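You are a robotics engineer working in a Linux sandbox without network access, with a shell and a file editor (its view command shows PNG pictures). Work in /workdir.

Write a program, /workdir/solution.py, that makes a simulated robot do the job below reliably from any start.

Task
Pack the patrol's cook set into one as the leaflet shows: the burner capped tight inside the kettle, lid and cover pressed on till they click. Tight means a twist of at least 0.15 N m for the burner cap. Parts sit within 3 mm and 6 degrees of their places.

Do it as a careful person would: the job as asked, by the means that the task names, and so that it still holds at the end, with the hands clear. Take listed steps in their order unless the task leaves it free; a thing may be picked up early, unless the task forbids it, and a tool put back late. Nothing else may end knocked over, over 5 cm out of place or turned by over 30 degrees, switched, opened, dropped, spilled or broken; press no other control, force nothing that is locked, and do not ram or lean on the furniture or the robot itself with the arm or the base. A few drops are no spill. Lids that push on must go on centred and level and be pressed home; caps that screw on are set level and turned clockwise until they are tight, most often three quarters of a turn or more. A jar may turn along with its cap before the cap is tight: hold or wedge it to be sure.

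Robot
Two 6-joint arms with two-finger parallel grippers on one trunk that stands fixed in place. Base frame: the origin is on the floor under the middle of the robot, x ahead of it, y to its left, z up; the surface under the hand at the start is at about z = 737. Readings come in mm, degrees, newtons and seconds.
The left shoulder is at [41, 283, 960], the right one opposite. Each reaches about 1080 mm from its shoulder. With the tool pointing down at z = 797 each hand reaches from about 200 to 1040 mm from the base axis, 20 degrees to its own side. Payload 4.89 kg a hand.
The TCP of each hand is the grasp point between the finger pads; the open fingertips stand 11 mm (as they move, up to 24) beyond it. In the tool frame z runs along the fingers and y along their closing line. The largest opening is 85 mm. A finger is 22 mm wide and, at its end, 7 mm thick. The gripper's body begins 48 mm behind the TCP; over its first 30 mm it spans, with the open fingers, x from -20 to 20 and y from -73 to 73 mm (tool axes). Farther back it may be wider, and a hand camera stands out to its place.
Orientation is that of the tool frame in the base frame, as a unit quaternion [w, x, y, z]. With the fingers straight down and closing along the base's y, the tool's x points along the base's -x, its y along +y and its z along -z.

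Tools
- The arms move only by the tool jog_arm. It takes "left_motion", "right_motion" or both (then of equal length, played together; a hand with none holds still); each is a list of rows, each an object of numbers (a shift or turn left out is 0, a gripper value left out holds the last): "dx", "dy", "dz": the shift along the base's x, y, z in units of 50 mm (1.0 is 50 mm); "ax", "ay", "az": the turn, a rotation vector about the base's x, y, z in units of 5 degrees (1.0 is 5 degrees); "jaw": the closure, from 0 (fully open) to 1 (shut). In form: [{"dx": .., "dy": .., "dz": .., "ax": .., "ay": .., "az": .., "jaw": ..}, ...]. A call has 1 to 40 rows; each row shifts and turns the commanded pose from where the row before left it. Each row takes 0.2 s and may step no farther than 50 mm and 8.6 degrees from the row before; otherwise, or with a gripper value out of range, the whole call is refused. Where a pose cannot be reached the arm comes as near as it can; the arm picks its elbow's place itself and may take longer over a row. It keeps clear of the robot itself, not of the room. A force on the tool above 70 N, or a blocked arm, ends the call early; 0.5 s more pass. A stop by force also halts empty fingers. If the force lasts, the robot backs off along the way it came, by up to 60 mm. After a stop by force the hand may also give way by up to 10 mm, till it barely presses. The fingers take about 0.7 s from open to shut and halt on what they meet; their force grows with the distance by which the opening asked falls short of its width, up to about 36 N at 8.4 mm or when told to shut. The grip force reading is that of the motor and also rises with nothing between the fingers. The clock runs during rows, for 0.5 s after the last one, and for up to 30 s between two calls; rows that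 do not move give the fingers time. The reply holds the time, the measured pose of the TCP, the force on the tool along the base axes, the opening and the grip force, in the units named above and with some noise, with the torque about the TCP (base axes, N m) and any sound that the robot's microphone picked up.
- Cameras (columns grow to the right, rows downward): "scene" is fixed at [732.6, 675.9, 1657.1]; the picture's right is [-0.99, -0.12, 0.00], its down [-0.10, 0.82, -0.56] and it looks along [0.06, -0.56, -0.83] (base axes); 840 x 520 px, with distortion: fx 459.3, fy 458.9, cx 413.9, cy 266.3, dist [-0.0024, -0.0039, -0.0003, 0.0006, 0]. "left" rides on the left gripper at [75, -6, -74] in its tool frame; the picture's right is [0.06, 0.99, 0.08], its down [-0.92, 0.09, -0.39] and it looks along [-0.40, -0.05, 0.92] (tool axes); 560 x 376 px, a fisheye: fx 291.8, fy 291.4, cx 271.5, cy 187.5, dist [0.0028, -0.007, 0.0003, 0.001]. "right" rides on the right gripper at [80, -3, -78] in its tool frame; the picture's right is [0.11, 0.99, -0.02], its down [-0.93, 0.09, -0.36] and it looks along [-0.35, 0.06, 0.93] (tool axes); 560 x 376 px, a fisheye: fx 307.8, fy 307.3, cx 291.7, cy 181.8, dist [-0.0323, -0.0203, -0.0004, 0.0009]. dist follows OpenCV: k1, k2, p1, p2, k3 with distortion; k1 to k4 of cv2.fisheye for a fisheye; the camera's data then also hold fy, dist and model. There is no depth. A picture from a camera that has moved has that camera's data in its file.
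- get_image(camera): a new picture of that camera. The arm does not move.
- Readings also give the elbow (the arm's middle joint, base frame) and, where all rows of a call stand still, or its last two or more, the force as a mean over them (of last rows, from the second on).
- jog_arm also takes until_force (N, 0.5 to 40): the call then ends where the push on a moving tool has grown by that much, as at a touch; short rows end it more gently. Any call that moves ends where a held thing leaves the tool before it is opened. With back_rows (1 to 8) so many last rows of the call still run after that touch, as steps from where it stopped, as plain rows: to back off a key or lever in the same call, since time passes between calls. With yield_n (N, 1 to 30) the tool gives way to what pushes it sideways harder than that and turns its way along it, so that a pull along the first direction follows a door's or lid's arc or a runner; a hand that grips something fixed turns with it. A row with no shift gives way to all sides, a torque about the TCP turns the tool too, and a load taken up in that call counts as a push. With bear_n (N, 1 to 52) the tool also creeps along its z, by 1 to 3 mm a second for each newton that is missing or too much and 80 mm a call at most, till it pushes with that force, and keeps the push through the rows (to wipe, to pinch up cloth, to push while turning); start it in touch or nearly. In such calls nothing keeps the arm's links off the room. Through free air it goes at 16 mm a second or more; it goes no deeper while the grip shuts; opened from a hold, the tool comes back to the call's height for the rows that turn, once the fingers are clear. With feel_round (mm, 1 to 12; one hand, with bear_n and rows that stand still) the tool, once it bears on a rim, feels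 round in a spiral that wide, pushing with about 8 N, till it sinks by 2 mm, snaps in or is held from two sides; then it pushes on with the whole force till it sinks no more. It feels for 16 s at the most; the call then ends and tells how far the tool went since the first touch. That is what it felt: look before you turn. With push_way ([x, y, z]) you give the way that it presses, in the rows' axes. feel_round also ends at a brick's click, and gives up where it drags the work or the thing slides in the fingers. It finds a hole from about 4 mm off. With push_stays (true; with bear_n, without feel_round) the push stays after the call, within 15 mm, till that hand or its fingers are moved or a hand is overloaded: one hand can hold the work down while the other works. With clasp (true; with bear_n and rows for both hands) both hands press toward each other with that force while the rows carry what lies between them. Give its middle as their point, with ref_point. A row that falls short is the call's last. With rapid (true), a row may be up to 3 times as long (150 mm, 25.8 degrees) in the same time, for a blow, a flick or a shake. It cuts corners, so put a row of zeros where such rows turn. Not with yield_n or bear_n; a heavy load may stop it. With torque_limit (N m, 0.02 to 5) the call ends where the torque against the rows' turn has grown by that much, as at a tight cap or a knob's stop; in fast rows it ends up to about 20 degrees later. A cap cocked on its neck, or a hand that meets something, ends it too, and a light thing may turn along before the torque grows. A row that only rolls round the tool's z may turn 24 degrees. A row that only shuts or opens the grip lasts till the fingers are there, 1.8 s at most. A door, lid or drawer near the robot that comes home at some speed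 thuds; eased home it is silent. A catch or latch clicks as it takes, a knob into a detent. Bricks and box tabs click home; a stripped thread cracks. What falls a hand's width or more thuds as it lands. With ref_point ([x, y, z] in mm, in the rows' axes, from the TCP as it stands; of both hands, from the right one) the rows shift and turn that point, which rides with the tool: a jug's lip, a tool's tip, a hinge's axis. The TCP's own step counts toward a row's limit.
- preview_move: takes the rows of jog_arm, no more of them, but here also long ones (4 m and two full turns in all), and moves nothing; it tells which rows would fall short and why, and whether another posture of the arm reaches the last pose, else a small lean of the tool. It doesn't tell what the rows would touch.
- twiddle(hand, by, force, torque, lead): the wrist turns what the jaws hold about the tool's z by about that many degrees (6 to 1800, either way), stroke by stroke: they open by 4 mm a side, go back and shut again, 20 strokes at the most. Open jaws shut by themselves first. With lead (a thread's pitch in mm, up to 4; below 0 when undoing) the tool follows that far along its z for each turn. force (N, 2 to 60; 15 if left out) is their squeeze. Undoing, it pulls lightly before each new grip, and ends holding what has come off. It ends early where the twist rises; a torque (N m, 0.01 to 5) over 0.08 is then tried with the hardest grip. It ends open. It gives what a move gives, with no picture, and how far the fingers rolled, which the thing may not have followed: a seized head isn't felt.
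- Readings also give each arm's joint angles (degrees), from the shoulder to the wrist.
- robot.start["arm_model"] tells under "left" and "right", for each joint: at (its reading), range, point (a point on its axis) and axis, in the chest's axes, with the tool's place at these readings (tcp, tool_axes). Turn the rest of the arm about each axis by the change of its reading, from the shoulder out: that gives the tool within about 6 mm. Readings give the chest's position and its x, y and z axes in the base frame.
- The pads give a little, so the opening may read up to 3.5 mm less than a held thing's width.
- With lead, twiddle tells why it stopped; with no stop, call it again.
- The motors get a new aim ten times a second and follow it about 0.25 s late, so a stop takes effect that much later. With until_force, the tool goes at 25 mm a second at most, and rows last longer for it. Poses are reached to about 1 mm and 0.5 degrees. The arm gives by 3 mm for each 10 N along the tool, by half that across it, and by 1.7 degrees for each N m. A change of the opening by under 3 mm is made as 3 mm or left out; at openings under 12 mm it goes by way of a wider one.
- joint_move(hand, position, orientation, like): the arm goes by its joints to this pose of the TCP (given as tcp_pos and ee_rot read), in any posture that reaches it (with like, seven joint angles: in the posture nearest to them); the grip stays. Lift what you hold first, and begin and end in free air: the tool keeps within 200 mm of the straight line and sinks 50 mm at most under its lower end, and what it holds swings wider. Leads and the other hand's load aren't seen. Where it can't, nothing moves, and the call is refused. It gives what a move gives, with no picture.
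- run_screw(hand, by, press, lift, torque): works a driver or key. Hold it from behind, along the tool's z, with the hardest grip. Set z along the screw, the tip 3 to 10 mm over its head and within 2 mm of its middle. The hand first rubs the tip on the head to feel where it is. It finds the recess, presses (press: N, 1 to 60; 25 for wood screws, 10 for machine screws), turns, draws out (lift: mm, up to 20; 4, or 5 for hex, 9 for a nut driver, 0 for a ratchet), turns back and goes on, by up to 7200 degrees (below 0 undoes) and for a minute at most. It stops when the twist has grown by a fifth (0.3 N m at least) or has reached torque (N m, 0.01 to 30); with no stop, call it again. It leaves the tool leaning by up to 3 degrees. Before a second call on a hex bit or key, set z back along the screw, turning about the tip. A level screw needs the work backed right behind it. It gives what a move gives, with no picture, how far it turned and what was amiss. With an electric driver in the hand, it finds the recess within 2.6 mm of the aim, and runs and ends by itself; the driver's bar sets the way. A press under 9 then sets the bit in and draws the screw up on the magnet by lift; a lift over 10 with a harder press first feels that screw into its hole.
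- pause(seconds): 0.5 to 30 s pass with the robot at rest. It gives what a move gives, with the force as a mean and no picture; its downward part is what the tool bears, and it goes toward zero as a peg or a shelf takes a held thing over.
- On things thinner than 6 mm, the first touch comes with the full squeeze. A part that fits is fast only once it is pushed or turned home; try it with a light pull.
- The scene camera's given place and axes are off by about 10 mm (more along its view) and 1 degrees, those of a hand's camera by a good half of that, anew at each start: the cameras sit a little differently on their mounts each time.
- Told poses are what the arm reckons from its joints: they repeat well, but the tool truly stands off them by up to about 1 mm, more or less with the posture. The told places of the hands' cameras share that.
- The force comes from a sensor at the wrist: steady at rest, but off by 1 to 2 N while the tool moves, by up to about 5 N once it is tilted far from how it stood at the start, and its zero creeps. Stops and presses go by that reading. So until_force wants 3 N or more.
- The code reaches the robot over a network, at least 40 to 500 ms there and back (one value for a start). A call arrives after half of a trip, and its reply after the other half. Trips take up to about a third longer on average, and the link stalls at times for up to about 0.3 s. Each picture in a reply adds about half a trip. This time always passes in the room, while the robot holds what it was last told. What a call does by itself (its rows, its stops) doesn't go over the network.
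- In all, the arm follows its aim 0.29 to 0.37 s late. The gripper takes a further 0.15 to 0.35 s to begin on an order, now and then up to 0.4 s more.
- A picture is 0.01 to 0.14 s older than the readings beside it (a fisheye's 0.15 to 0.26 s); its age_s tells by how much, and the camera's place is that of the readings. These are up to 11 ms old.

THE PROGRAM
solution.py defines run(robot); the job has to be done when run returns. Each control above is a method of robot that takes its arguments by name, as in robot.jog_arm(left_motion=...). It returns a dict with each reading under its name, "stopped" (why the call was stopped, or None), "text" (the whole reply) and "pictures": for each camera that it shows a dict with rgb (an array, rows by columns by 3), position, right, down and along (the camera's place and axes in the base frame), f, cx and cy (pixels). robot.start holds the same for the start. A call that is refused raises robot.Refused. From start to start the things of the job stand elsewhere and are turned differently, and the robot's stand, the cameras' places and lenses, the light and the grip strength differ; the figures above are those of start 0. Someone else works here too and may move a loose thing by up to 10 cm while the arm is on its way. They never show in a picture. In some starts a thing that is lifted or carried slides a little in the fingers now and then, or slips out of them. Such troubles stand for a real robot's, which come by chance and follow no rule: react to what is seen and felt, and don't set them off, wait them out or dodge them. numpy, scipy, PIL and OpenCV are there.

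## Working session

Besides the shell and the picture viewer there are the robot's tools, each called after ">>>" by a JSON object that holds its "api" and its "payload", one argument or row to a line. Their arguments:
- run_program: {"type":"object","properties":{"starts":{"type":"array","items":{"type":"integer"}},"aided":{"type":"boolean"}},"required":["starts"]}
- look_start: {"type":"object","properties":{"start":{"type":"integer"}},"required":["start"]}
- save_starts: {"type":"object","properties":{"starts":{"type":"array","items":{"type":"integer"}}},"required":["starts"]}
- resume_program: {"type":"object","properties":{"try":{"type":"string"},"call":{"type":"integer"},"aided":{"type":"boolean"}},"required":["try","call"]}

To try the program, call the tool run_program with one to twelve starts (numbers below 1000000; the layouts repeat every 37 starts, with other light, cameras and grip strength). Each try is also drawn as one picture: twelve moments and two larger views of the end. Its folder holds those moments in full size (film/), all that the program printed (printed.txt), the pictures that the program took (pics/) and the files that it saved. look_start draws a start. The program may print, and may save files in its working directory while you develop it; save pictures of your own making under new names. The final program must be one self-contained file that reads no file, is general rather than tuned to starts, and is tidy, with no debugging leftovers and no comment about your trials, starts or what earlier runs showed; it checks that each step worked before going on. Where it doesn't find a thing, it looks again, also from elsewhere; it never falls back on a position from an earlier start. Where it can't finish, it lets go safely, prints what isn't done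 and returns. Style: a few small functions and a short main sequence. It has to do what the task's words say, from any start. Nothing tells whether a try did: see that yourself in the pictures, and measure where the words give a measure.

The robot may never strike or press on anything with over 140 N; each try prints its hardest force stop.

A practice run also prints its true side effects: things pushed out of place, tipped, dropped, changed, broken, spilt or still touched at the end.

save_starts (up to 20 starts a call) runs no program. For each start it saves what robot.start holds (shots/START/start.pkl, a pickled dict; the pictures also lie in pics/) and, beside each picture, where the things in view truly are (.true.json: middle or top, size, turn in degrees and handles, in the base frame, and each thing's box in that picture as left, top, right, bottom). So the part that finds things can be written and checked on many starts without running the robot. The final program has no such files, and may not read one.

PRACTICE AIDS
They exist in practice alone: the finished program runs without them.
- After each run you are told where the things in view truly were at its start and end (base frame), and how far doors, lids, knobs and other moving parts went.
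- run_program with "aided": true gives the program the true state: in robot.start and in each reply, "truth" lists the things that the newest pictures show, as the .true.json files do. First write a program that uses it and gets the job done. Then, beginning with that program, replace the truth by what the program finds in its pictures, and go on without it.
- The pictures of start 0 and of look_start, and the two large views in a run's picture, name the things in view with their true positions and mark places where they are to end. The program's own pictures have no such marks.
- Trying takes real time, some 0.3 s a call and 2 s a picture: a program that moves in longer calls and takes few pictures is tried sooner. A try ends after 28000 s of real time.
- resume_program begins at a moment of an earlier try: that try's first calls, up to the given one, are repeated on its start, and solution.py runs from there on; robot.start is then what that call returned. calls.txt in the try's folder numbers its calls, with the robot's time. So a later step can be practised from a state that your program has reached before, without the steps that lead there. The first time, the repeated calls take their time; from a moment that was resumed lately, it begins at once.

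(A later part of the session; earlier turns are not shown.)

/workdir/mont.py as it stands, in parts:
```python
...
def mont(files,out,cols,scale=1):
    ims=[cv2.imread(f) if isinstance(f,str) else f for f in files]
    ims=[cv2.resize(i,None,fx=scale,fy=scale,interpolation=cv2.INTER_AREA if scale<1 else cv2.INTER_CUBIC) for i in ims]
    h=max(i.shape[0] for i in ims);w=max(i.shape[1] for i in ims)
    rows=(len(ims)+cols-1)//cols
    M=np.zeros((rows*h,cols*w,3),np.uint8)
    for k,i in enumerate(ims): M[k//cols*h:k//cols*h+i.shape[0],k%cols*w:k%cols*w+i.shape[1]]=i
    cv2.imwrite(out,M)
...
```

```bash
cd /workdir && ls && cat exp/a1.py
```

```text
exp
mont.py
pics
runs
sh.sh
shots
solution.py
start0
t_plan.py
tab.py
tab2.py
truth.py
v
import json
from collections import namedtuple
import numpy as np, cv2
from scipy.spatial import ConvexHull
from scipy.spatial.transform import Rotation as Rot
DOWN=Rot.from_quat([0,1,0,0])
FULL=dict(stand='cooker stand',large='large billy',medium='medium billy',small='small billy',kettle='camp kettle',burner='spirit burner',flame='flame ring',cap='burner cap',simmer='simmer ring',lid='camp kettle lid',cover='cooker cover')
Part=namedtuple('Part','radius height seat wall width depth')
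PARTS=dict(stand=Part(82.8,48,0,80.8,3,14),large=Part(77,51.9,3.85,75.3,3,6.5),medium=Part(71.3,55.9,7.7,69.4,3,6.5),small=Part(65.5,59.6,11.55,63.6,3,6.5),
 kettle=Part(59.7,59.6,15.4,45.2,3,8),burner=Part(24,25,19.25,0,41,7),flame=Part(16.4,17.4,34.7,0,31.2,6.5),cap=Part(24,19.6,39.9,0,47.7,11),
 simmer=Part(28,13.5,45.5,0,56,6),lid=Part(47.6,22.1,70.5,0,20.6,10),cover=Part(86.4,74.6,43.5,0,30.5,14))
def wrap(a): return (a+180)%360-180
def unit(a): return np.array([np.cos(np.radians(a)),np.sin(np.radians(a))])
def turn(p): return Rot.from_euler('ZYX',p[3:],degrees=True)*DOWN
def tip(gap): return float(np.interp(gap,[0,26,40,51,65,75,85],[23.5,23.3,21.9,20,17,14.3,10.8]))
LOG=[];T={}
class Arm:
    def __init__(s,robot,side):
        s.robot=robot;s.side=side;s.sign=1 if side=='left' else -1;s.reply=robot.start
        s.base=np.array(robot.start['arm_model'][side]['point'][0])+robot.start['chest position']
    def read(s,k): return s.reply[f'{s.side}_{k}']
    def heading(s,p):
        d=np.array(p[:2])-s.base[:2]
        return np.degrees(np.arctan2(d[1],d[0])+s.sign*np.arcsin(133/np.hypot(*d)))
    def stretch(s,p):
        a=turn(p).apply([0,0,1]); w=p[:3]-242*a; hd=s.heading(w); n=np.r_[unit(hd+90),0]
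        k=np.cross(a,n); d=w-100*k/np.linalg.norm(k)-s.base
        return np.linalg.norm(d-n*(d@n))+(1e3 if abs(p[3]-hd)>166 else 0)
    @property
    def pose(s):
        p=np.array(s.read('tcp_pos')); e=(Rot.from_quat(np.roll(s.read('ee_rot'),-1))*DOWN.inv()).as_euler('ZYX',degrees=True)
        e[0]=s.heading(p)+wrap(e[0]-s.heading(p)); return np.r_[p,e]
    def jog(s,rows,**k):
        for i in range(0,len(rows),40):
            s.reply=s.robot.jog_arm(**{s.side+'_motion':rows[i:i+40]},**k)
            if s.reply['stopped'] or s.reply.get('heard'): print('   ',s.reply['time'],s.side,s.read('tcp_pos'),s.read('ft_force'),(s.reply['stopped'] or '')[:110],s.reply.get('heard'))
            if s.reply['stopped']: return s.reply['stopped']
    def move(s,*poses,step=40,gap=None,still=0,**k):
        way=[s.pose]
        for p in poses:
            a=way[-1];d=np.array(p)-a; n=int(np.ceil(max(np.linalg.norm(d[:3])/step,np.abs(d[3:]).sum()/8,1e-3)))
            way+=[a+d*(i+1)/n for i in range(n)]
        rows=[dict(zip(['dx','dy','dz','ax','ay','az'],map(float,np.r_[(b-a)[:3]/50,(turn(b)*turn(a).inv()).as_rotvec(degrees=True)/5]))) for a,b in zip(way,way[1:])]
        if gap is not None: rows[0]['jaw']=float(1-gap/85)
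        st=s.jog(rows+[{'dx':0}]*still,**k)
        if not st and np.linalg.norm(s.pose[:3]-poses[-1][:3])>3: print('    SHORT',s.side,np.round(poses[-1]),np.round(s.pose),s.stretch(np.array(poses[-1])))
        return st
    def grip(s,gap): s.jog([{'jaw':float(1-gap/85)},{'dx':0},{'dx':0}]); return s.read('finger_gap')
    def travel(s,p,z,**k):
        a=s.pose
        return s.move(np.r_[a[:2],max(a[2],z),a[3:]],np.r_[p[:2],max(p[2],z),p[3:]],p,**k)
    def settle(s,p):
        for _ in range(3):
            if np.linalg.norm((s.pose-p)[:2])<.4: break
            s.move(p,still=1)
    def look(s,tag):
        g=s.robot.get_image(camera=s.side); inv={v:k for k,v in FULL.items()}
        seen={inv.get(t['name'],t['name']):t for t in g['truth']}; T.update(seen)
        LOG.append(dict(tag=tag,side=s.side,pose=list(s.pose),gap=s.read('finger_gap'),truth=dict(T),seen=list(seen)))
        json.dump(LOG,open('log.json','w'))
def xy(n): return np.array(T[n]['centre'][:2])
class Job:
    def __init__(s,robot):
        s.robot=robot; s.arms=[Arm(robot,'left'),Arm(robot,'right')]
        inv={v:k for k,v in FULL.items()}; T.update({inv.get(t['name'],t['name']):t for t in robot.start['truth']})
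        s.z=T['stand']['foot_top_z'][0]; sc=s.sc=sum(T[n]['size'][0] for n in ['stand','large','medium','cover'])/(165.5+153.98+142.5+172.76)
        s.P={n:Part(*(np.array(p)*sc)) for n,p in PARTS.items()}; s.packed=[]
    def obstacles(s,but):
        return np.array([[*xy(n),p.radius,s.z+(p.height if n!='stand' else max([p.height]+[s.P[m].seat+s.P[m].height for m in s.packed]))] for n,p in s.P.items() if n!=but and n not in s.packed])
    def grasp_pose(s,n,c,foot,yaw,side,lean=0):
        p=s.P[n]; R=turn([0,0,0,yaw,lean,0]); depth=p.depth+(10 if lean and p.wall and n!='kettle' else 0)
        tipc=np.r_[c+side*p.wall*unit(yaw+90),foot+p.height-depth+(0 if n in('flame','cap','simmer') else 11*abs(np.sin(np.radians(lean))))]
        return np.r_[tipc-R.apply([0,0,tip(p.width)]),yaw,lean,0]
    def clearance(s,pose,n):
        g=s.P[n].width/2+8; t=tip(s.P[n].width)
        pts=np.array([[x*w,y*sy,t-h] for h,w,y in[(0,11,g+7),(20,12,g+13),(38,14,g+17),(48,19,g+32),(62,20,72),(95,38,30)] for x in(-1,0,1) for sy in(-1,1)]+[[x,y,-55] for x in(65,100) for y in(-22,22)])
        w=turn(pose).apply(pts)+pose[:3]; O=s.obstacles(n)
        return np.maximum(np.linalg.norm(w[:,None,:2]-O[:,:2],axis=2)-O[:,2],w[:,None,2]-O[:,3]).min()
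    def plan(s,n,arms=None,to=None):
        for lean in (0,10,18,26,34):
            C=[]
            for a in arms or s.arms:
                hd=a.heading(xy(n))
                for rel in (range(-150,151,10) if not lean else (-160,-150,150,160,-20,-10,0,10,20)):
                    for side in ((-1,1) if s.P[n].wall else (0,)):
                        l=lean if abs(rel)>90 else -lean
                        g=s.grasp_pose(n,xy(n),s.z,hd+rel,side,l); st=a.stretch(g+[0,0,95,0,0,0])
                        if st>806: continue
                        cl=s.clearance(g,n)
                        if cl>2: C.append((min(cl,14)*6-abs(rel)*.5-max(st-600,0)*.3,a,hd+rel,side,l))
            if C: return max(C,key=lambda c:c[0])[1:]
    def view_pose(s,a,n,c,top,yaw):
        R=s.P[n].radius; back=max(8,R*.62-8); up=45+max(0,R-30)*1.1
        for y in sorted(np.arange(-200,201,10)+yaw%10,key=lambda y:abs(y-yaw)):
            p=np.r_[c+unit(y)*(77-back),max(top+up,s.z+105),y,0,0]
            if a.stretch(p)<806: return p
        y=a.heading(c)+160*np.sign(yaw-a.heading(c)+.1); p=np.r_[c+unit(y)*(77-back),max(top+up,s.z+105),y,0,0]
        while a.stretch(p)>806: p[:2]-=unit(a.heading(c))*5
        return p
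    def use(s,a):
        for o in s.arms:
            park=np.array([480,o.sign*640,s.z+260,0,0,0])
            if o is not a and np.linalg.norm((o.pose-park)[:3])>20: o.travel(park,s.z+150,step=48)
    def spots(s,n):
        G=np.stack(np.meshgrid(np.arange(400,1000,8.),np.arange(-700,700,8.)),-1).reshape(-1,2)
        G=G[(G@s.hull[:,:2].T+s.hull[:,2]).max(1)<-s.P[n].radius+2]
        names=[m for m in s.P if m!=n and m not in s.packed]; O=s.obstacles(n)
        return G,np.linalg.norm(G[:,None]-O[:,:2],axis=2)-O[:,2]-s.P[n].radius,names
    def work_spot(s):
        G,gap,names=s.spots('stand'); d=np.max([np.linalg.norm(G-a.base[:2],axis=1) for a in s.arms],0)
        cost=(gap<12)@np.array([100+s.P[m].radius for m in names])+np.maximum(d-820,0)+np.maximum(d-865,0)*50+.1*np.linalg.norm(G-xy('stand'),axis=1)+np.clip(35-gap,0,23).sum(1)*1.5
        i=cost.argmin(); return G[i],[m for m,g in zip(names,gap[i]) if g<12],d[i]
    def free_spot(s,n,a,keep):
        G,gap,_=s.spots(n); g=np.minimum(gap.min(1),np.linalg.norm(G-keep,axis=1)-s.P['stand'].radius-s.P[n].radius)
        d=np.linalg.norm(G-a.base[:2],axis=1)
        cost=np.maximum(45-g,0)*8+(g<10)*1e4+np.linalg.norm(G-xy(n),axis=1)+np.maximum(d-850,0)*30
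        i=cost.argmin(); return G[i],g[i],d[i]
    def inhand(s,a,n,tag):
        a.look(f'{tag} {n}'); t=T[n]; off=turn(a.pose).inv().apply(np.array(t['centre'])-a.pose[:3])
        print(f'  {a.reply["time"]} {tag} {n} off',np.round(off,1),'tilt',t['tilt'],'gap',a.read('finger_gap'),'Fz',a.read('ft_force')[2],'' if n in LOG[-1]['seen'] else 'UNSEEN'); return off
    def pick(s,n,plan):
        a,yaw,side,lean=plan; p=s.P[n]; s.use(a); c=xy(n)
        a.travel(s.view_pose(a,n,c,s.z+p.height,yaw),s.z+125,gap=85,still=2); a.look('view '+n)
        if np.linalg.norm(xy(n)-c)>4: print('  MOVED at view',n,c,xy(n)); return None
        g=s.grasp_pose(n,xy(n),s.z,yaw,side,lean)
        a.travel(g+[0,0,max(30,s.z+100-g[2]),0,0,0],s.z+105,gap=p.width+16,still=2); a.look('pre '+n)
        if np.linalg.norm(xy(n)-c)>4: print('  MOVED at pre',n,c,xy(n)); return None
        a.move(g+[0,0,p.depth+6,0,0,0],step=15,still=2); a.settle(g+[0,0,p.depth+6,0,0,0]); a.look('near '+n)
        if np.linalg.norm(xy(n)-c)>4: print('  MOVED at near',n,c,xy(n)); return None
        a.move(g,until_force=4); a.grip(0)
        return s.inhand(a,n,'gripped')
    def carry(s,n,plan,c,foot,off0):
        a,yaw,side,lean=plan; p=s.P[n]; high=s.obstacles(n)[:,3].max()+15
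        ys=[y for y in sorted(np.arange(-200,201,10)+yaw%10,key=lambda y:abs(y-yaw)*.5+abs(y-a.heading(c))*(.6 if foot>s.z else 0)) if a.stretch(s.grasp_pose(n,c,high,y,side,lean))<800]
        y=next((y for y in ys if foot>s.z or s.clearance(s.grasp_pose(n,c,foot,y,side,lean),n)>5),ys[0])
        g=s.grasp_pose(n,c,foot,y,side,lean); top=g+[0,0,high-foot,0,0,0]
        q=a.pose; q[2]=top[2]
        for tag,q in (('lifted',q),('carried',top)):
            st=a.move(q,step=25,still=2); off=s.inhand(a,n,tag)
            if np.linalg.norm(off-off0)>2 or T[n]['tilt']>2: print('  SLID',n,np.round(off-off0,1),T[n]['tilt'])
            if st or np.linalg.norm(off-off0)>25:
                a.grip(85); s.robot.pause(seconds=2); a.travel(s.view_pose(a,'stand',a.pose[:2],s.z+90,a.pose[3]),0,still=2); a.look('lost '+n); print('  LOST',n,T[n]); return None
        g[:3]=np.r_[xy('stand') if foot>s.z else c,foot+p.height/2]-turn(g).apply(off if np.linalg.norm(off-off0)>2 else (off+off0)/2)
        return g
    def put(s,n,a,g):
        p=s.P[n]; q=g.copy(); q[2]=a.pose[2]; a.settle(q)
        st=a.move(g+[0,0,3,0,0,0],step=5,until_force=4)
        if not st: a.settle(g+[0,0,3,0,0,0]); st=a.move(g-[0,0,4,0,0,0],step=1.5,until_force=3)
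        print('  touch',n,'dz',round(a.pose[2]-g[2],1),bool(st)); s.inhand(a,n,'down')
    def leave(s,n,a):
        a.grip(a.read('finger_gap')+(10 if s.P[n].wall else 5)); q=a.pose; q[2]=max(q[2]+30,s.z+125); a.move(q,step=20)
    def shift(s,n,where):
        for _ in range(4):
            plan=s.plan(n); off=s.pick(n,plan)
            if off is None: continue
            c=where(plan[0]); print('SHIFT',n,xy(n),'->',c,plan[0].side,plan[1:])
            g=s.carry(n,plan,c,s.z,off)
            if g is None: continue
            s.put(n,plan[0],g); s.leave(n,plan[0]); return
    def push(s,a,F,**k):
        d=np.r_[-unit(a.heading(a.pose))*.083*F,-.58*F]/50/3
        return a.jog([dict(dx=d[0],dy=d[1],dz=d[2])]*3+[{'dx':0}]*2,**k)
    def screw(s,a):
        home=a.pose; total=0
        for k in range(6):
            F=14 if k<2 else 45
            s.push(a,F); y0=a.pose[3]; n=int((y0-a.heading(a.pose)+160)/8); f=a.read('ft_force'); p1=a.pose
            st=a.jog([{'az':-1.6,'dz':-2/45/50}]*n,torque_limit=.22); total+=y0-a.pose[3]
            a.look('screw cap'); print('  screw',round(total),f,np.round(p1-home,1)[:3],a.read('ft_force'),a.read('torque'),np.round(a.pose-home,1)[:3],'rel',(T['burner']['yaw']-T['cap']['yaw'])%360,T['burner']['yaw'],T['cap']['foot_top_z'],T['cap']['tilt'])
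            if st and F>20: return
            if not st: s.push(a,-F)
            a.grip(a.read('finger_gap')+5); a.jog([{'az':4}]*int((160-a.pose[3]+a.heading(a.pose))/20+.01)); q=a.pose; q[:2]=home[:2]; a.settle(q); a.grip(0)
    def press(s,a):
        F=0; home=a.pose
        while F<75 and a.read('ft_force')[2]<52:
            s.push(a,6); F+=6
            if a.reply.get('heard'): break
        print('  pressed',F,a.read('ft_force'),np.round(a.pose-home,1)[:3]); s.push(a,-F)
    def pack(s,n):
        for _ in range(5):
            if T[n]['tilt']>15 or T[n]['foot_top_z'][0]>s.z+3: print('GIVE UP',n); return False
            plan=s.plan(n); a=plan[0]; print('PACK',n,a.side,np.round(plan[1:]))
            if plan[3]: s.shift(n,lambda a:s.free_spot(n,a,xy('stand'))[0]); continue
            off=s.pick(n,plan)
            if off is None: continue
            g=s.carry(n,plan,xy('stand'),s.z+s.P[n].seat,off)
            if g is None: continue
            s.put(n,a,g)
            if n=='cap': s.screw(a)
            if n in('lid','cover'): s.press(a)
            s.leave(n,a); s.packed.append(n)
            a.travel(s.view_pose(a,'stand',xy('stand'),s.z+(60 if n!='cover' else 100),a.pose[3]),s.z+125,gap=85,still=2); a.look('stack '+n)
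            print('  offsets',{m:(*map(int,xy(m)-xy('stand')),round((T[m]['foot_top_z'][0]-s.z)/s.sc)) for m in s.packed}); return True
    def calib(s,a):
        s.use(a); n=min(['large','medium','small','kettle'],key=lambda n:abs(np.linalg.norm(xy(n)-a.base[:2])-600)); c=xy(n); hd=a.heading(c)
        for rel,up,fw,sd in [(0,200,0,0),(0,80,30,0),(0,110,0,70),(0,110,0,-70),(75,90,25,0),(150,90,25,0),(-75,90,25,0),(-150,90,25,0)]:
            p=np.r_[c+unit(hd+rel)*fw+unit(hd+rel+90)*sd,s.z+55+up,hd+rel,0,0]
            while a.stretch(p)>800: p[:2]-=unit(hd)*10
            a.move(p,still=2); a.look('calib '+n)
    def run(s):
        pts=np.concatenate([xy(n)+p.radius*unit(np.arange(0,360,20)).T for n,p in s.P.items()]); s.hull=ConvexHull(pts).equations
        for a in s.arms:
            s.use(a)
            for x,y in [(480,450),(480,130),(760,130),(780,450)]:
                a.move(np.array([x,a.sign*y,1080,0,0,0]),still=2,step=48); a.look('survey')
            s.calib(a)
        W,block,d=s.work_spot(); print('WORK',xy('stand'),W,block,d)
        for m in block: s.shift(m,lambda a:s.free_spot(m,a,W)[0])
        if np.linalg.norm(W-xy('stand'))>20: s.shift('stand',lambda a:W)
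        for n in list(PARTS)[1:]:
            if not s.pack(n): break
        print(' '*3000)
def run(robot): Job(robot).run()
```

```bash
cd /workdir && cat truth.py mont.py sh.sh t_plan.py; ls runs; ls runs/013_start0 | head; ls runs/013_start0/pics | wc -l; nproc; free -g
```

```text
import json,os,numpy as np
def truth(s):
    s=s%37; th={}
    for c in ['scene','left','right']:
        for t in json.load(open(f'/workdir/shots/{s}/pics/000_{c}.true.json'))['things']: th[t['name']]=t
    return th
FULL=dict(stand='cooker stand',large='large billy',medium='medium billy',small='small billy',kettle='camp kettle',burner='spirit burner',flame='flame ring',cap='burner cap',simmer='simmer ring',lid='camp kettle lid',cover='cooker cover')
import cv2,sys,numpy as np
def mont(files,out,cols,scale=1):
    ims=[cv2.imread(f) if isinstance(f,str) else f for f in files]
    ims=[cv2.resize(i,None,fx=scale,fy=scale,interpolation=cv2.INTER_AREA if scale<1 else cv2.INTER_CUBIC) for i in ims]
    h=max(i.shape[0] for i in ims);w=max(i.shape[1] for i in ims)
    rows=(len(ims)+cols-1)//cols
    M=np.zeros((rows*h,cols*w,3),np.uint8)
    for k,i in enumerate(ims): M[k//cols*h:k//cols*h+i.shape[0],k%cols*w:k%cols*w+i.shape[1]]=i
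    cv2.imwrite(out,M)
if __name__=='__main__':
    mont(sys.argv[4:],sys.argv[1],int(sys.argv[2]),float(sys.argv[3]))
sed -e 's/\["stopped in row.*as far along as t"\]/STOP/' -e "s/'size': [^]]*\], //" -e "s/'//g" -e 's/\.0\b//g' -e 's/ \[\]$//' -e 's/foot_top_z/z/' "$@"
import sys,pickle; sys.path.insert(0,'exp')
import a1, numpy as np
from a1 import *
from truth import truth
for st in range(37):
    class Rb: start=pickle.load(open(f'shots/{st}/start.pkl','rb'))
    Rb.start['truth']=list(truth(st).values()); a1.T.clear()
    s=Job(Rb); pts=np.concatenate([xy(n)+p.radius*unit(np.arange(0,360,20)).T for n,p in s.P.items()]); s.hull=ConvexHull(pts).equations
    W,block,d=s.work_spot(); out=[f'{st} move {np.linalg.norm(W-xy("stand")):.0f} d {d:.0f}']
    for m in block:
        p=s.plan(m); c,g,dd=s.free_spot(m,p[0],W); out.append(f'[clear {m} by {np.linalg.norm(c-xy(m)):.0f} gap {g:.0f}]'); T[m]['centre'][:2]=c
    p=s.plan('stand'); out.append(f'lean{p[3]}' if p[3] else ''); T['stand']['centre'][:2]=W
    for n in list(PARTS)[1:]:
        p=s.plan(n)
        if p is None: out.append(f'NOPLAN {n}')
        else:
            cl=s.clearance(s.grasp_pose(n,xy(n),s.z,*p[1:]),n)
            if p[3]: c,g,dd=s.free_spot(n,p[0],W); out.append(f'{n} lean {p[3]} by {np.linalg.norm(c-xy(n)):.0f} gap {g:.0f};')
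            if cl<9: out.append(f'{n} cl {cl:.0f};')
        s.packed.append(n)
    print(*out)
002_start1
004_start0
005_start16
006_start16
007_start16
008_start16
009_start16
010_start16
011_start16
012_start16
013_start0
013_start11
013_start2
013_start3
013_start5
013_start7
calls.txt
film
film.png
log.json
pics
printed.txt
solution.py
238
2
               total        used        free      shared  buff/cache   available
Mem:               3           0           3           0           0           3
Swap:              0           0           0
```

```bash
cd /workdir && cat > ds.py <<'EOF'
import json,glob,os,numpy as np,cv2
def load(run):
    L=json.load(open(f'{run}/log.json'))
    files=sorted(f for f in glob.glob(f'{run}/pics/*.png') if not os.path.basename(f).startswith('000_'))
    assert len(files)==len(L),(len(files),len(L))
    for l,f in zip(L,files): l['file']=f
    return L
def pic(l):
    f=l['file'] if isinstance(l,dict) else l
    d=json.load(open(f[:-4]+'.json')); d['rgb']=cv2.imread(f)[:,:,::-1].copy(); return d
EOF
python3 -c "
from ds import *
from mont import mont
L=load('runs/013_start0'); print(len(L)); print([l['tag'] for l in L][:40]); p=pic(L[0]); print({k:v for k,v in p.items() if k!='rgb'}); print(L[0]['truth']['kettle'])
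mont([l['file'] for l in L if l['tag']=='survey']+[L[4]['file']],'v/a.png',3,1)
"
```

```text
116
['survey', 'survey', 'survey', 'survey', 'calib kettle', 'calib kettle', 'calib kettle', 'calib kettle', 'calib kettle', 'calib kettle', 'calib kettle', 'calib kettle', 'survey', 'survey', 'survey', 'survey', 'calib small', 'calib small', 'calib small', 'calib small', 'calib small', 'calib small', 'calib small', 'calib small', 'view stand', 'pre stand', 'near stand', 'gripped stand', 'lifted stand', 'carried stand', 'down stand', 'view large', 'pre large', 'near large', 'gripped large', 'lifted large', 'carried large', 'down large', 'stack large', 'view medium']
{'position': [404.6, 444.8, 1154.8], 'right': [-0.0605, 0.9946, -0.0841], 'down': [0.9167, 0.0887, 0.3896], 'along': [0.395, -0.0536, -0.9172], 'f': 291.8, 'cx': 271.5, 'cy': 187.5, 'fy': 291.4, 'dist': [0.0028, -0.007, 0.0003, 0.001], 'model': 'fisheye', 'age_s': 0.231}
{'name': 'camp kettle', 'centre': [685.0, 145.0, 768.0], 'size': [121.0, 121.0, 61.0], 'yaw': 54.0, 'tilt': 0, 'foot_top_z': [737.0, 798.0]}
```

View /workdir/v/a.png

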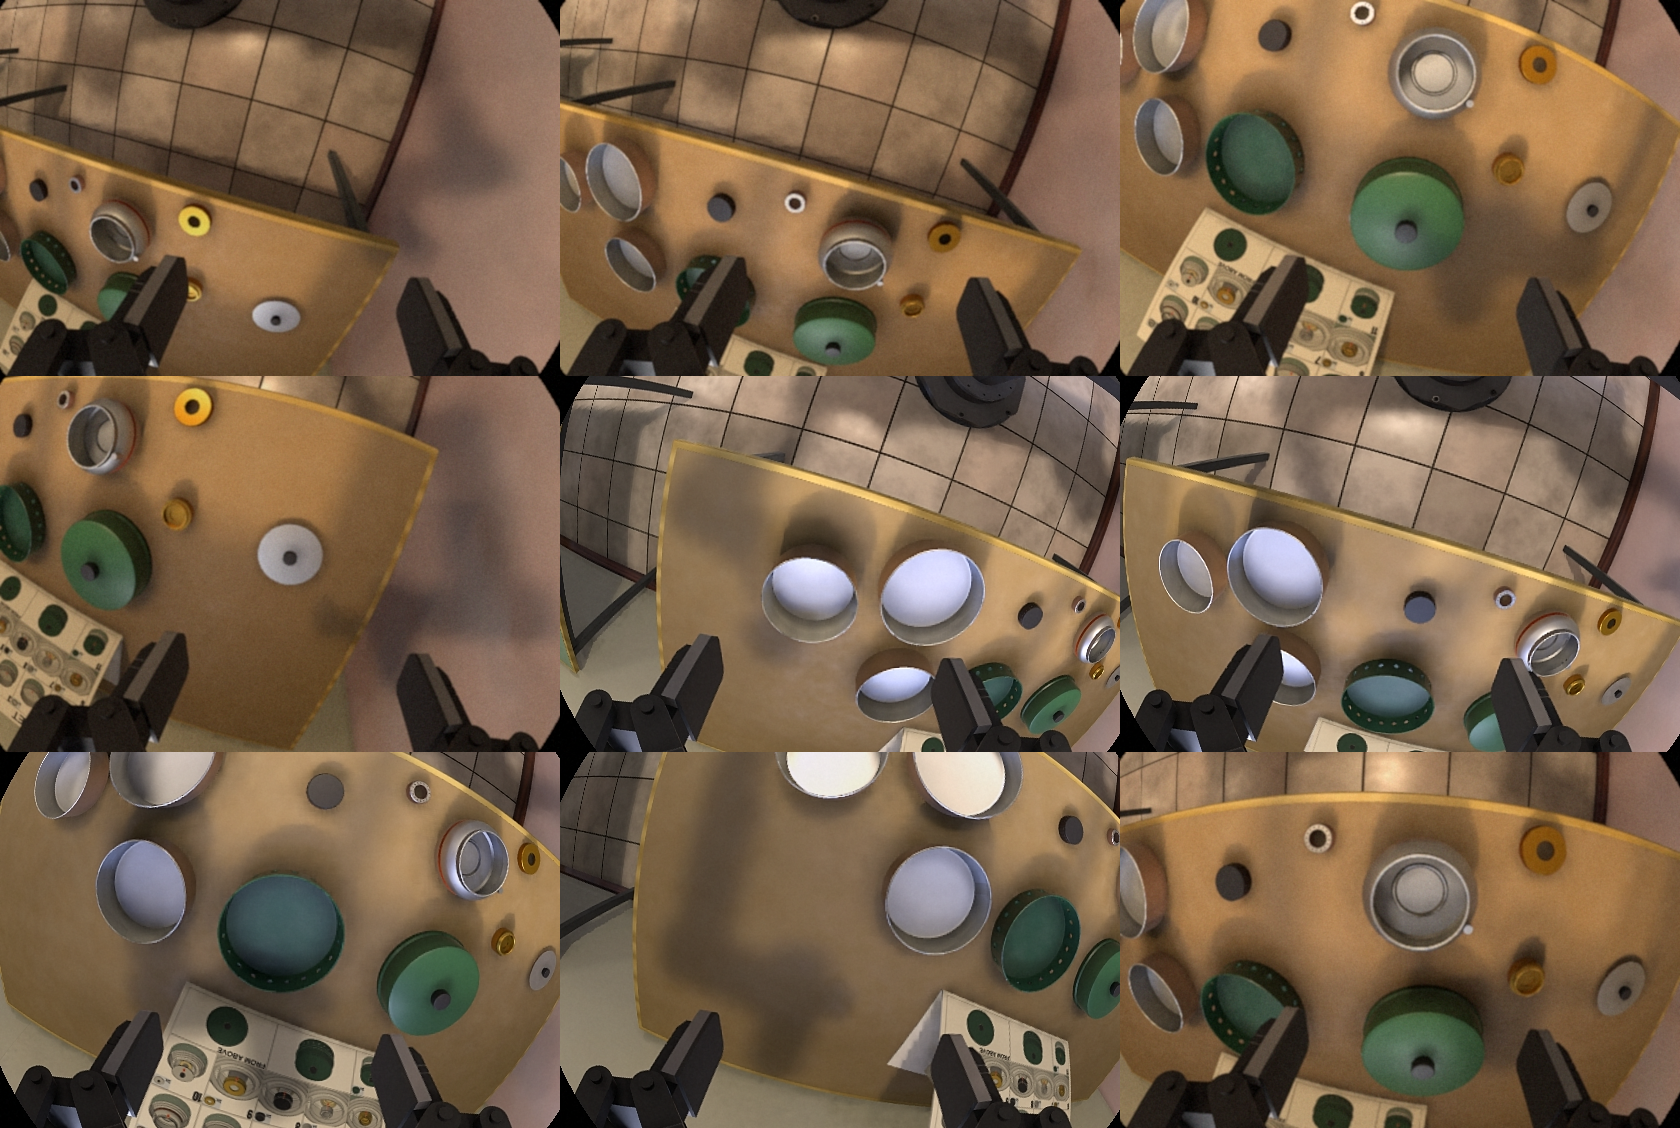

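```bash
cd /workdir && grep -h -E "SLID|LOST|MOVED" runs/013_start*/printed.txt | cut -c1-150; python3 -c "
from ds import *
from mont import mont
L=load('runs/013_start11')
seen={}
for l in L:
    if l['tag'].startswith('view'): seen[l['tag']]=l['file']
mont(list(seen.values()),'v/a.png',3,1)
seen={}
for l in L:
    if l['tag'].startswith('carried'): seen[l['tag']]=l['file']
mont(list(seen.values()),'v/b.png',3,1)
seen={}
for l in L:
    if l['tag'].startswith('stack'): seen[l['tag']]=l['file']
mont(list(seen.values()),'v/c.png',3,1)
"
```

```text
  SLID stand [ 0.3 -0.5  2. ] 1
  SLID stand [ 0.8 -0.5  2.1] 1
  SLID large [0.4 1.4 4.5] 4
  SLID large [0.5 1.7 5.6] 4
  SLID medium [ 0.3 -0.9  2.6] 1
  SLID small [ 0.3 -1.8  4.6] 3
  SLID burner [-0.2  0.4  3.3] 0
  SLID lid [0.9 0.4 0.7] 3
  SLID large [-1.2  0.1  1.7] 0
  MOVED at pre medium [ 899. -399.] [ 959. -443.]
  SLID burner [-4.2 52.9 87.2] 0
  LOST burner {'name': 'spirit burner', 'centre': [752.0, 182.0, 755.0], 'size': [46.0, 46.0, 24.0], 'yaw': -69.0, 'tilt': 0, 'foot_top_z': [743.0, 76
  SLID flame [ 2.3 -0.8 28. ] 0
  LOST flame {'name': 'flame ring', 'centre': [1002.0, 139.0, 744.0], 'size': [32.0, 30.0, 17.0], 'yaw': -132.0, 'tilt': 0, 'foot_top_z': [736.0, 753.
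  SLID flame [ 2.9  0.1 26.8] 0
  LOST flame {'name': 'flame ring', 'centre': [1002.0, 139.0, 744.0], 'size': [32.0, 30.0, 17.0], 'yaw': -132.0, 'tilt': 0, 'foot_top_z': [736.0, 753.
  SLID flame [ 2.5 -0.1 28.8] 0
  LOST flame {'name': 'flame ring', 'centre': [1002.0, 139.0, 744.0], 'size': [32.0, 30.0, 17.0], 'yaw': -132.0, 'tilt': 0, 'foot_top_z': [736.0, 753.
  SLID flame [ 3.6 -0.  27.4] 0
  LOST flame {'name': 'flame ring', 'centre': [1002.0, 139.0, 744.0], 'size': [32.0, 30.0, 17.0], 'yaw': -132.0, 'tilt': 0, 'foot_top_z': [736.0, 753.
  SLID flame [ 2.9 -1.1 26.3] 0
  LOST flame {'name': 'flame ring', 'centre': [1002.0, 139.0, 744.0], 'size': [32.0, 30.0, 17.0], 'yaw': -132.0, 'tilt': 0, 'foot_top_z': [736.0, 753.
  SLID flame [ 2.5 -0.7 27.2] 0
  LOST flame {'name': 'flame ring', 'centre': [1002.0, 139.0, 744.0], 'size': [32.0, 30.0, 17.0], 'yaw': -132.0, 'tilt': 0, 'foot_top_z': [736.0, 753.
  SLID flame [ 2.7 -0.4 28.1] 0
  LOST flame {'name': 'flame ring', 'centre': [1002.0, 139.0, 744.0], 'size': [32.0, 30.0, 17.0], 'yaw': -132.0, 'tilt': 0, 'foot_top_z': [736.0, 753.
  SLID flame [ 2.9 -0.4 26.8] 0
  LOST flame {'name': 'flame ring', 'centre': [1002.0, 139.0, 744.0], 'size': [32.0, 30.0, 17.0], 'yaw': -132.0, 'tilt': 0, 'foot_top_z': [736.0, 753.
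  SLID flame [ 2.5 -1.1 26.9] 0
  LOST flame {'name': 'flame ring', 'centre': [1002.0, 139.0, 744.0], 'size': [32.0, 30.0, 17.0], 'yaw': -132.0, 'tilt': 0, 'foot_top_z': [736.0, 753.
  SLID flame [ 2.8 -0.4 26.9] 0
  LOST flame {'name': 'flame ring', 'centre': [1002.0, 139.0, 744.0], 'size': [32.0, 30.0, 17.0], 'yaw': -132.0, 'tilt': 0, 'foot_top_z': [736.0, 753.
  SLID flame [ 2.9 -0.7 27.3] 0
  LOST flame {'name': 'flame ring', 'centre': [1002.0, 139.0, 744.0], 'size': [32.0, 30.0, 17.0], 'yaw': -132.0, 'tilt': 0, 'foot_top_z': [736.0, 753.
  SLID flame [ 2.9 -0.5 26.4] 0
  LOST flame {'name': 'flame ring', 'centre': [1002.0, 139.0, 744.0], 'size': [32.0, 30.0, 17.0], 'yaw': -132.0, 'tilt': 0, 'foot_top_z': [736.0, 753.
  SLID flame [ 2.9 -0.7 25.8] 0
  LOST flame {'name': 'flame ring', 'centre': [1002.0, 139.0, 744.0], 'size': [32.0, 30.0, 17.0], 'yaw': -132.0, 'tilt': 0, 'foot_top_z': [736.0, 753.
  SLID flame [ 2.4  0.3 27.2] 0
  LOST flame {'name': 'flame ring', 'centre': [1002.0, 139.0, 744.0], 'size': [32.0, 30.0, 17.0], 'yaw': -132.0, 'tilt': 0, 'foot_top_z': [736.0, 753.
  SLID flame [ 2.7 -0.1 27.7] 0
  LOST flame {'name': 'flame ring', 'centre': [1002.0, 139.0, 744.0], 'size': [32.0, 30.0, 17.0], 'yaw': -132.0, 'tilt': 0, 'foot_top_z': [736.0, 753.
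  SLID flame [ 3.4 -0.2 27.7] 0
  LOST flame {'name': 'flame ring', 'centre': [1002.0, 139.0, 744.0], 'size': [32.0, 30.0, 17.0], 'yaw': -132.0, 'tilt': 0, 'foot_top_z': [736.0, 753.
  SLID flame [ 3.1 -0.4 27.9] 0
  LOST flame {'name': 'flame ring', 'centre': [1002.0, 139.0, 744.0], 'size': [32.0, 30.0, 17.0], 'yaw': -132.0, 'tilt': 0, 'foot_top_z': [736.0, 753.
  SLID flame [ 2.7 -0.1 21. ] 0
  SLID flame [-128.7  125.6   63. ] 0
  LOST flame {'name': 'flame ring', 'centre': [1002.0, 139.0, 744.0], 'size': [32.0, 30.0, 17.0], 'yaw': -132.0, 'tilt': 0, 'foot_top_z': [736.0, 753.
  SLID flame [ 2.9 -0.2 27.8] 0
  LOST flame {'name': 'flame ring', 'centre': [1002.0, 139.0, 744.0], 'size': [32.0, 30.0, 17.0], 'yaw': -132.0, 'tilt': 0, 'foot_top_z': [736.0, 753.
  SLID flame [ 2.5 -0.9 24.8] 0
  SLID flame [-134.3  115.9   57.6] 0
  LOST flame {'name': 'flame ring', 'centre': [1002.0, 139.0, 744.0], 'size': [32.0, 30.0, 17.0], 'yaw': -132.0, 'tilt': 0, 'foot_top_z': [736.0, 753.
  SLID large [ 1.  -2.4  5.5] 5
  SLID large [ 0.4 -2.7  5.5] 4
  SLID medium [-0.8 -1.2  3.6] 3
  SLID medium [-0.8 -1.   4.5] 3
  SLID small [-0.6 -0.5  1.8] 2
  MOVED at view lid [718. 506.] [666. 500.]
  SLID large [-0.9 -0.4  1.8] 1
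```

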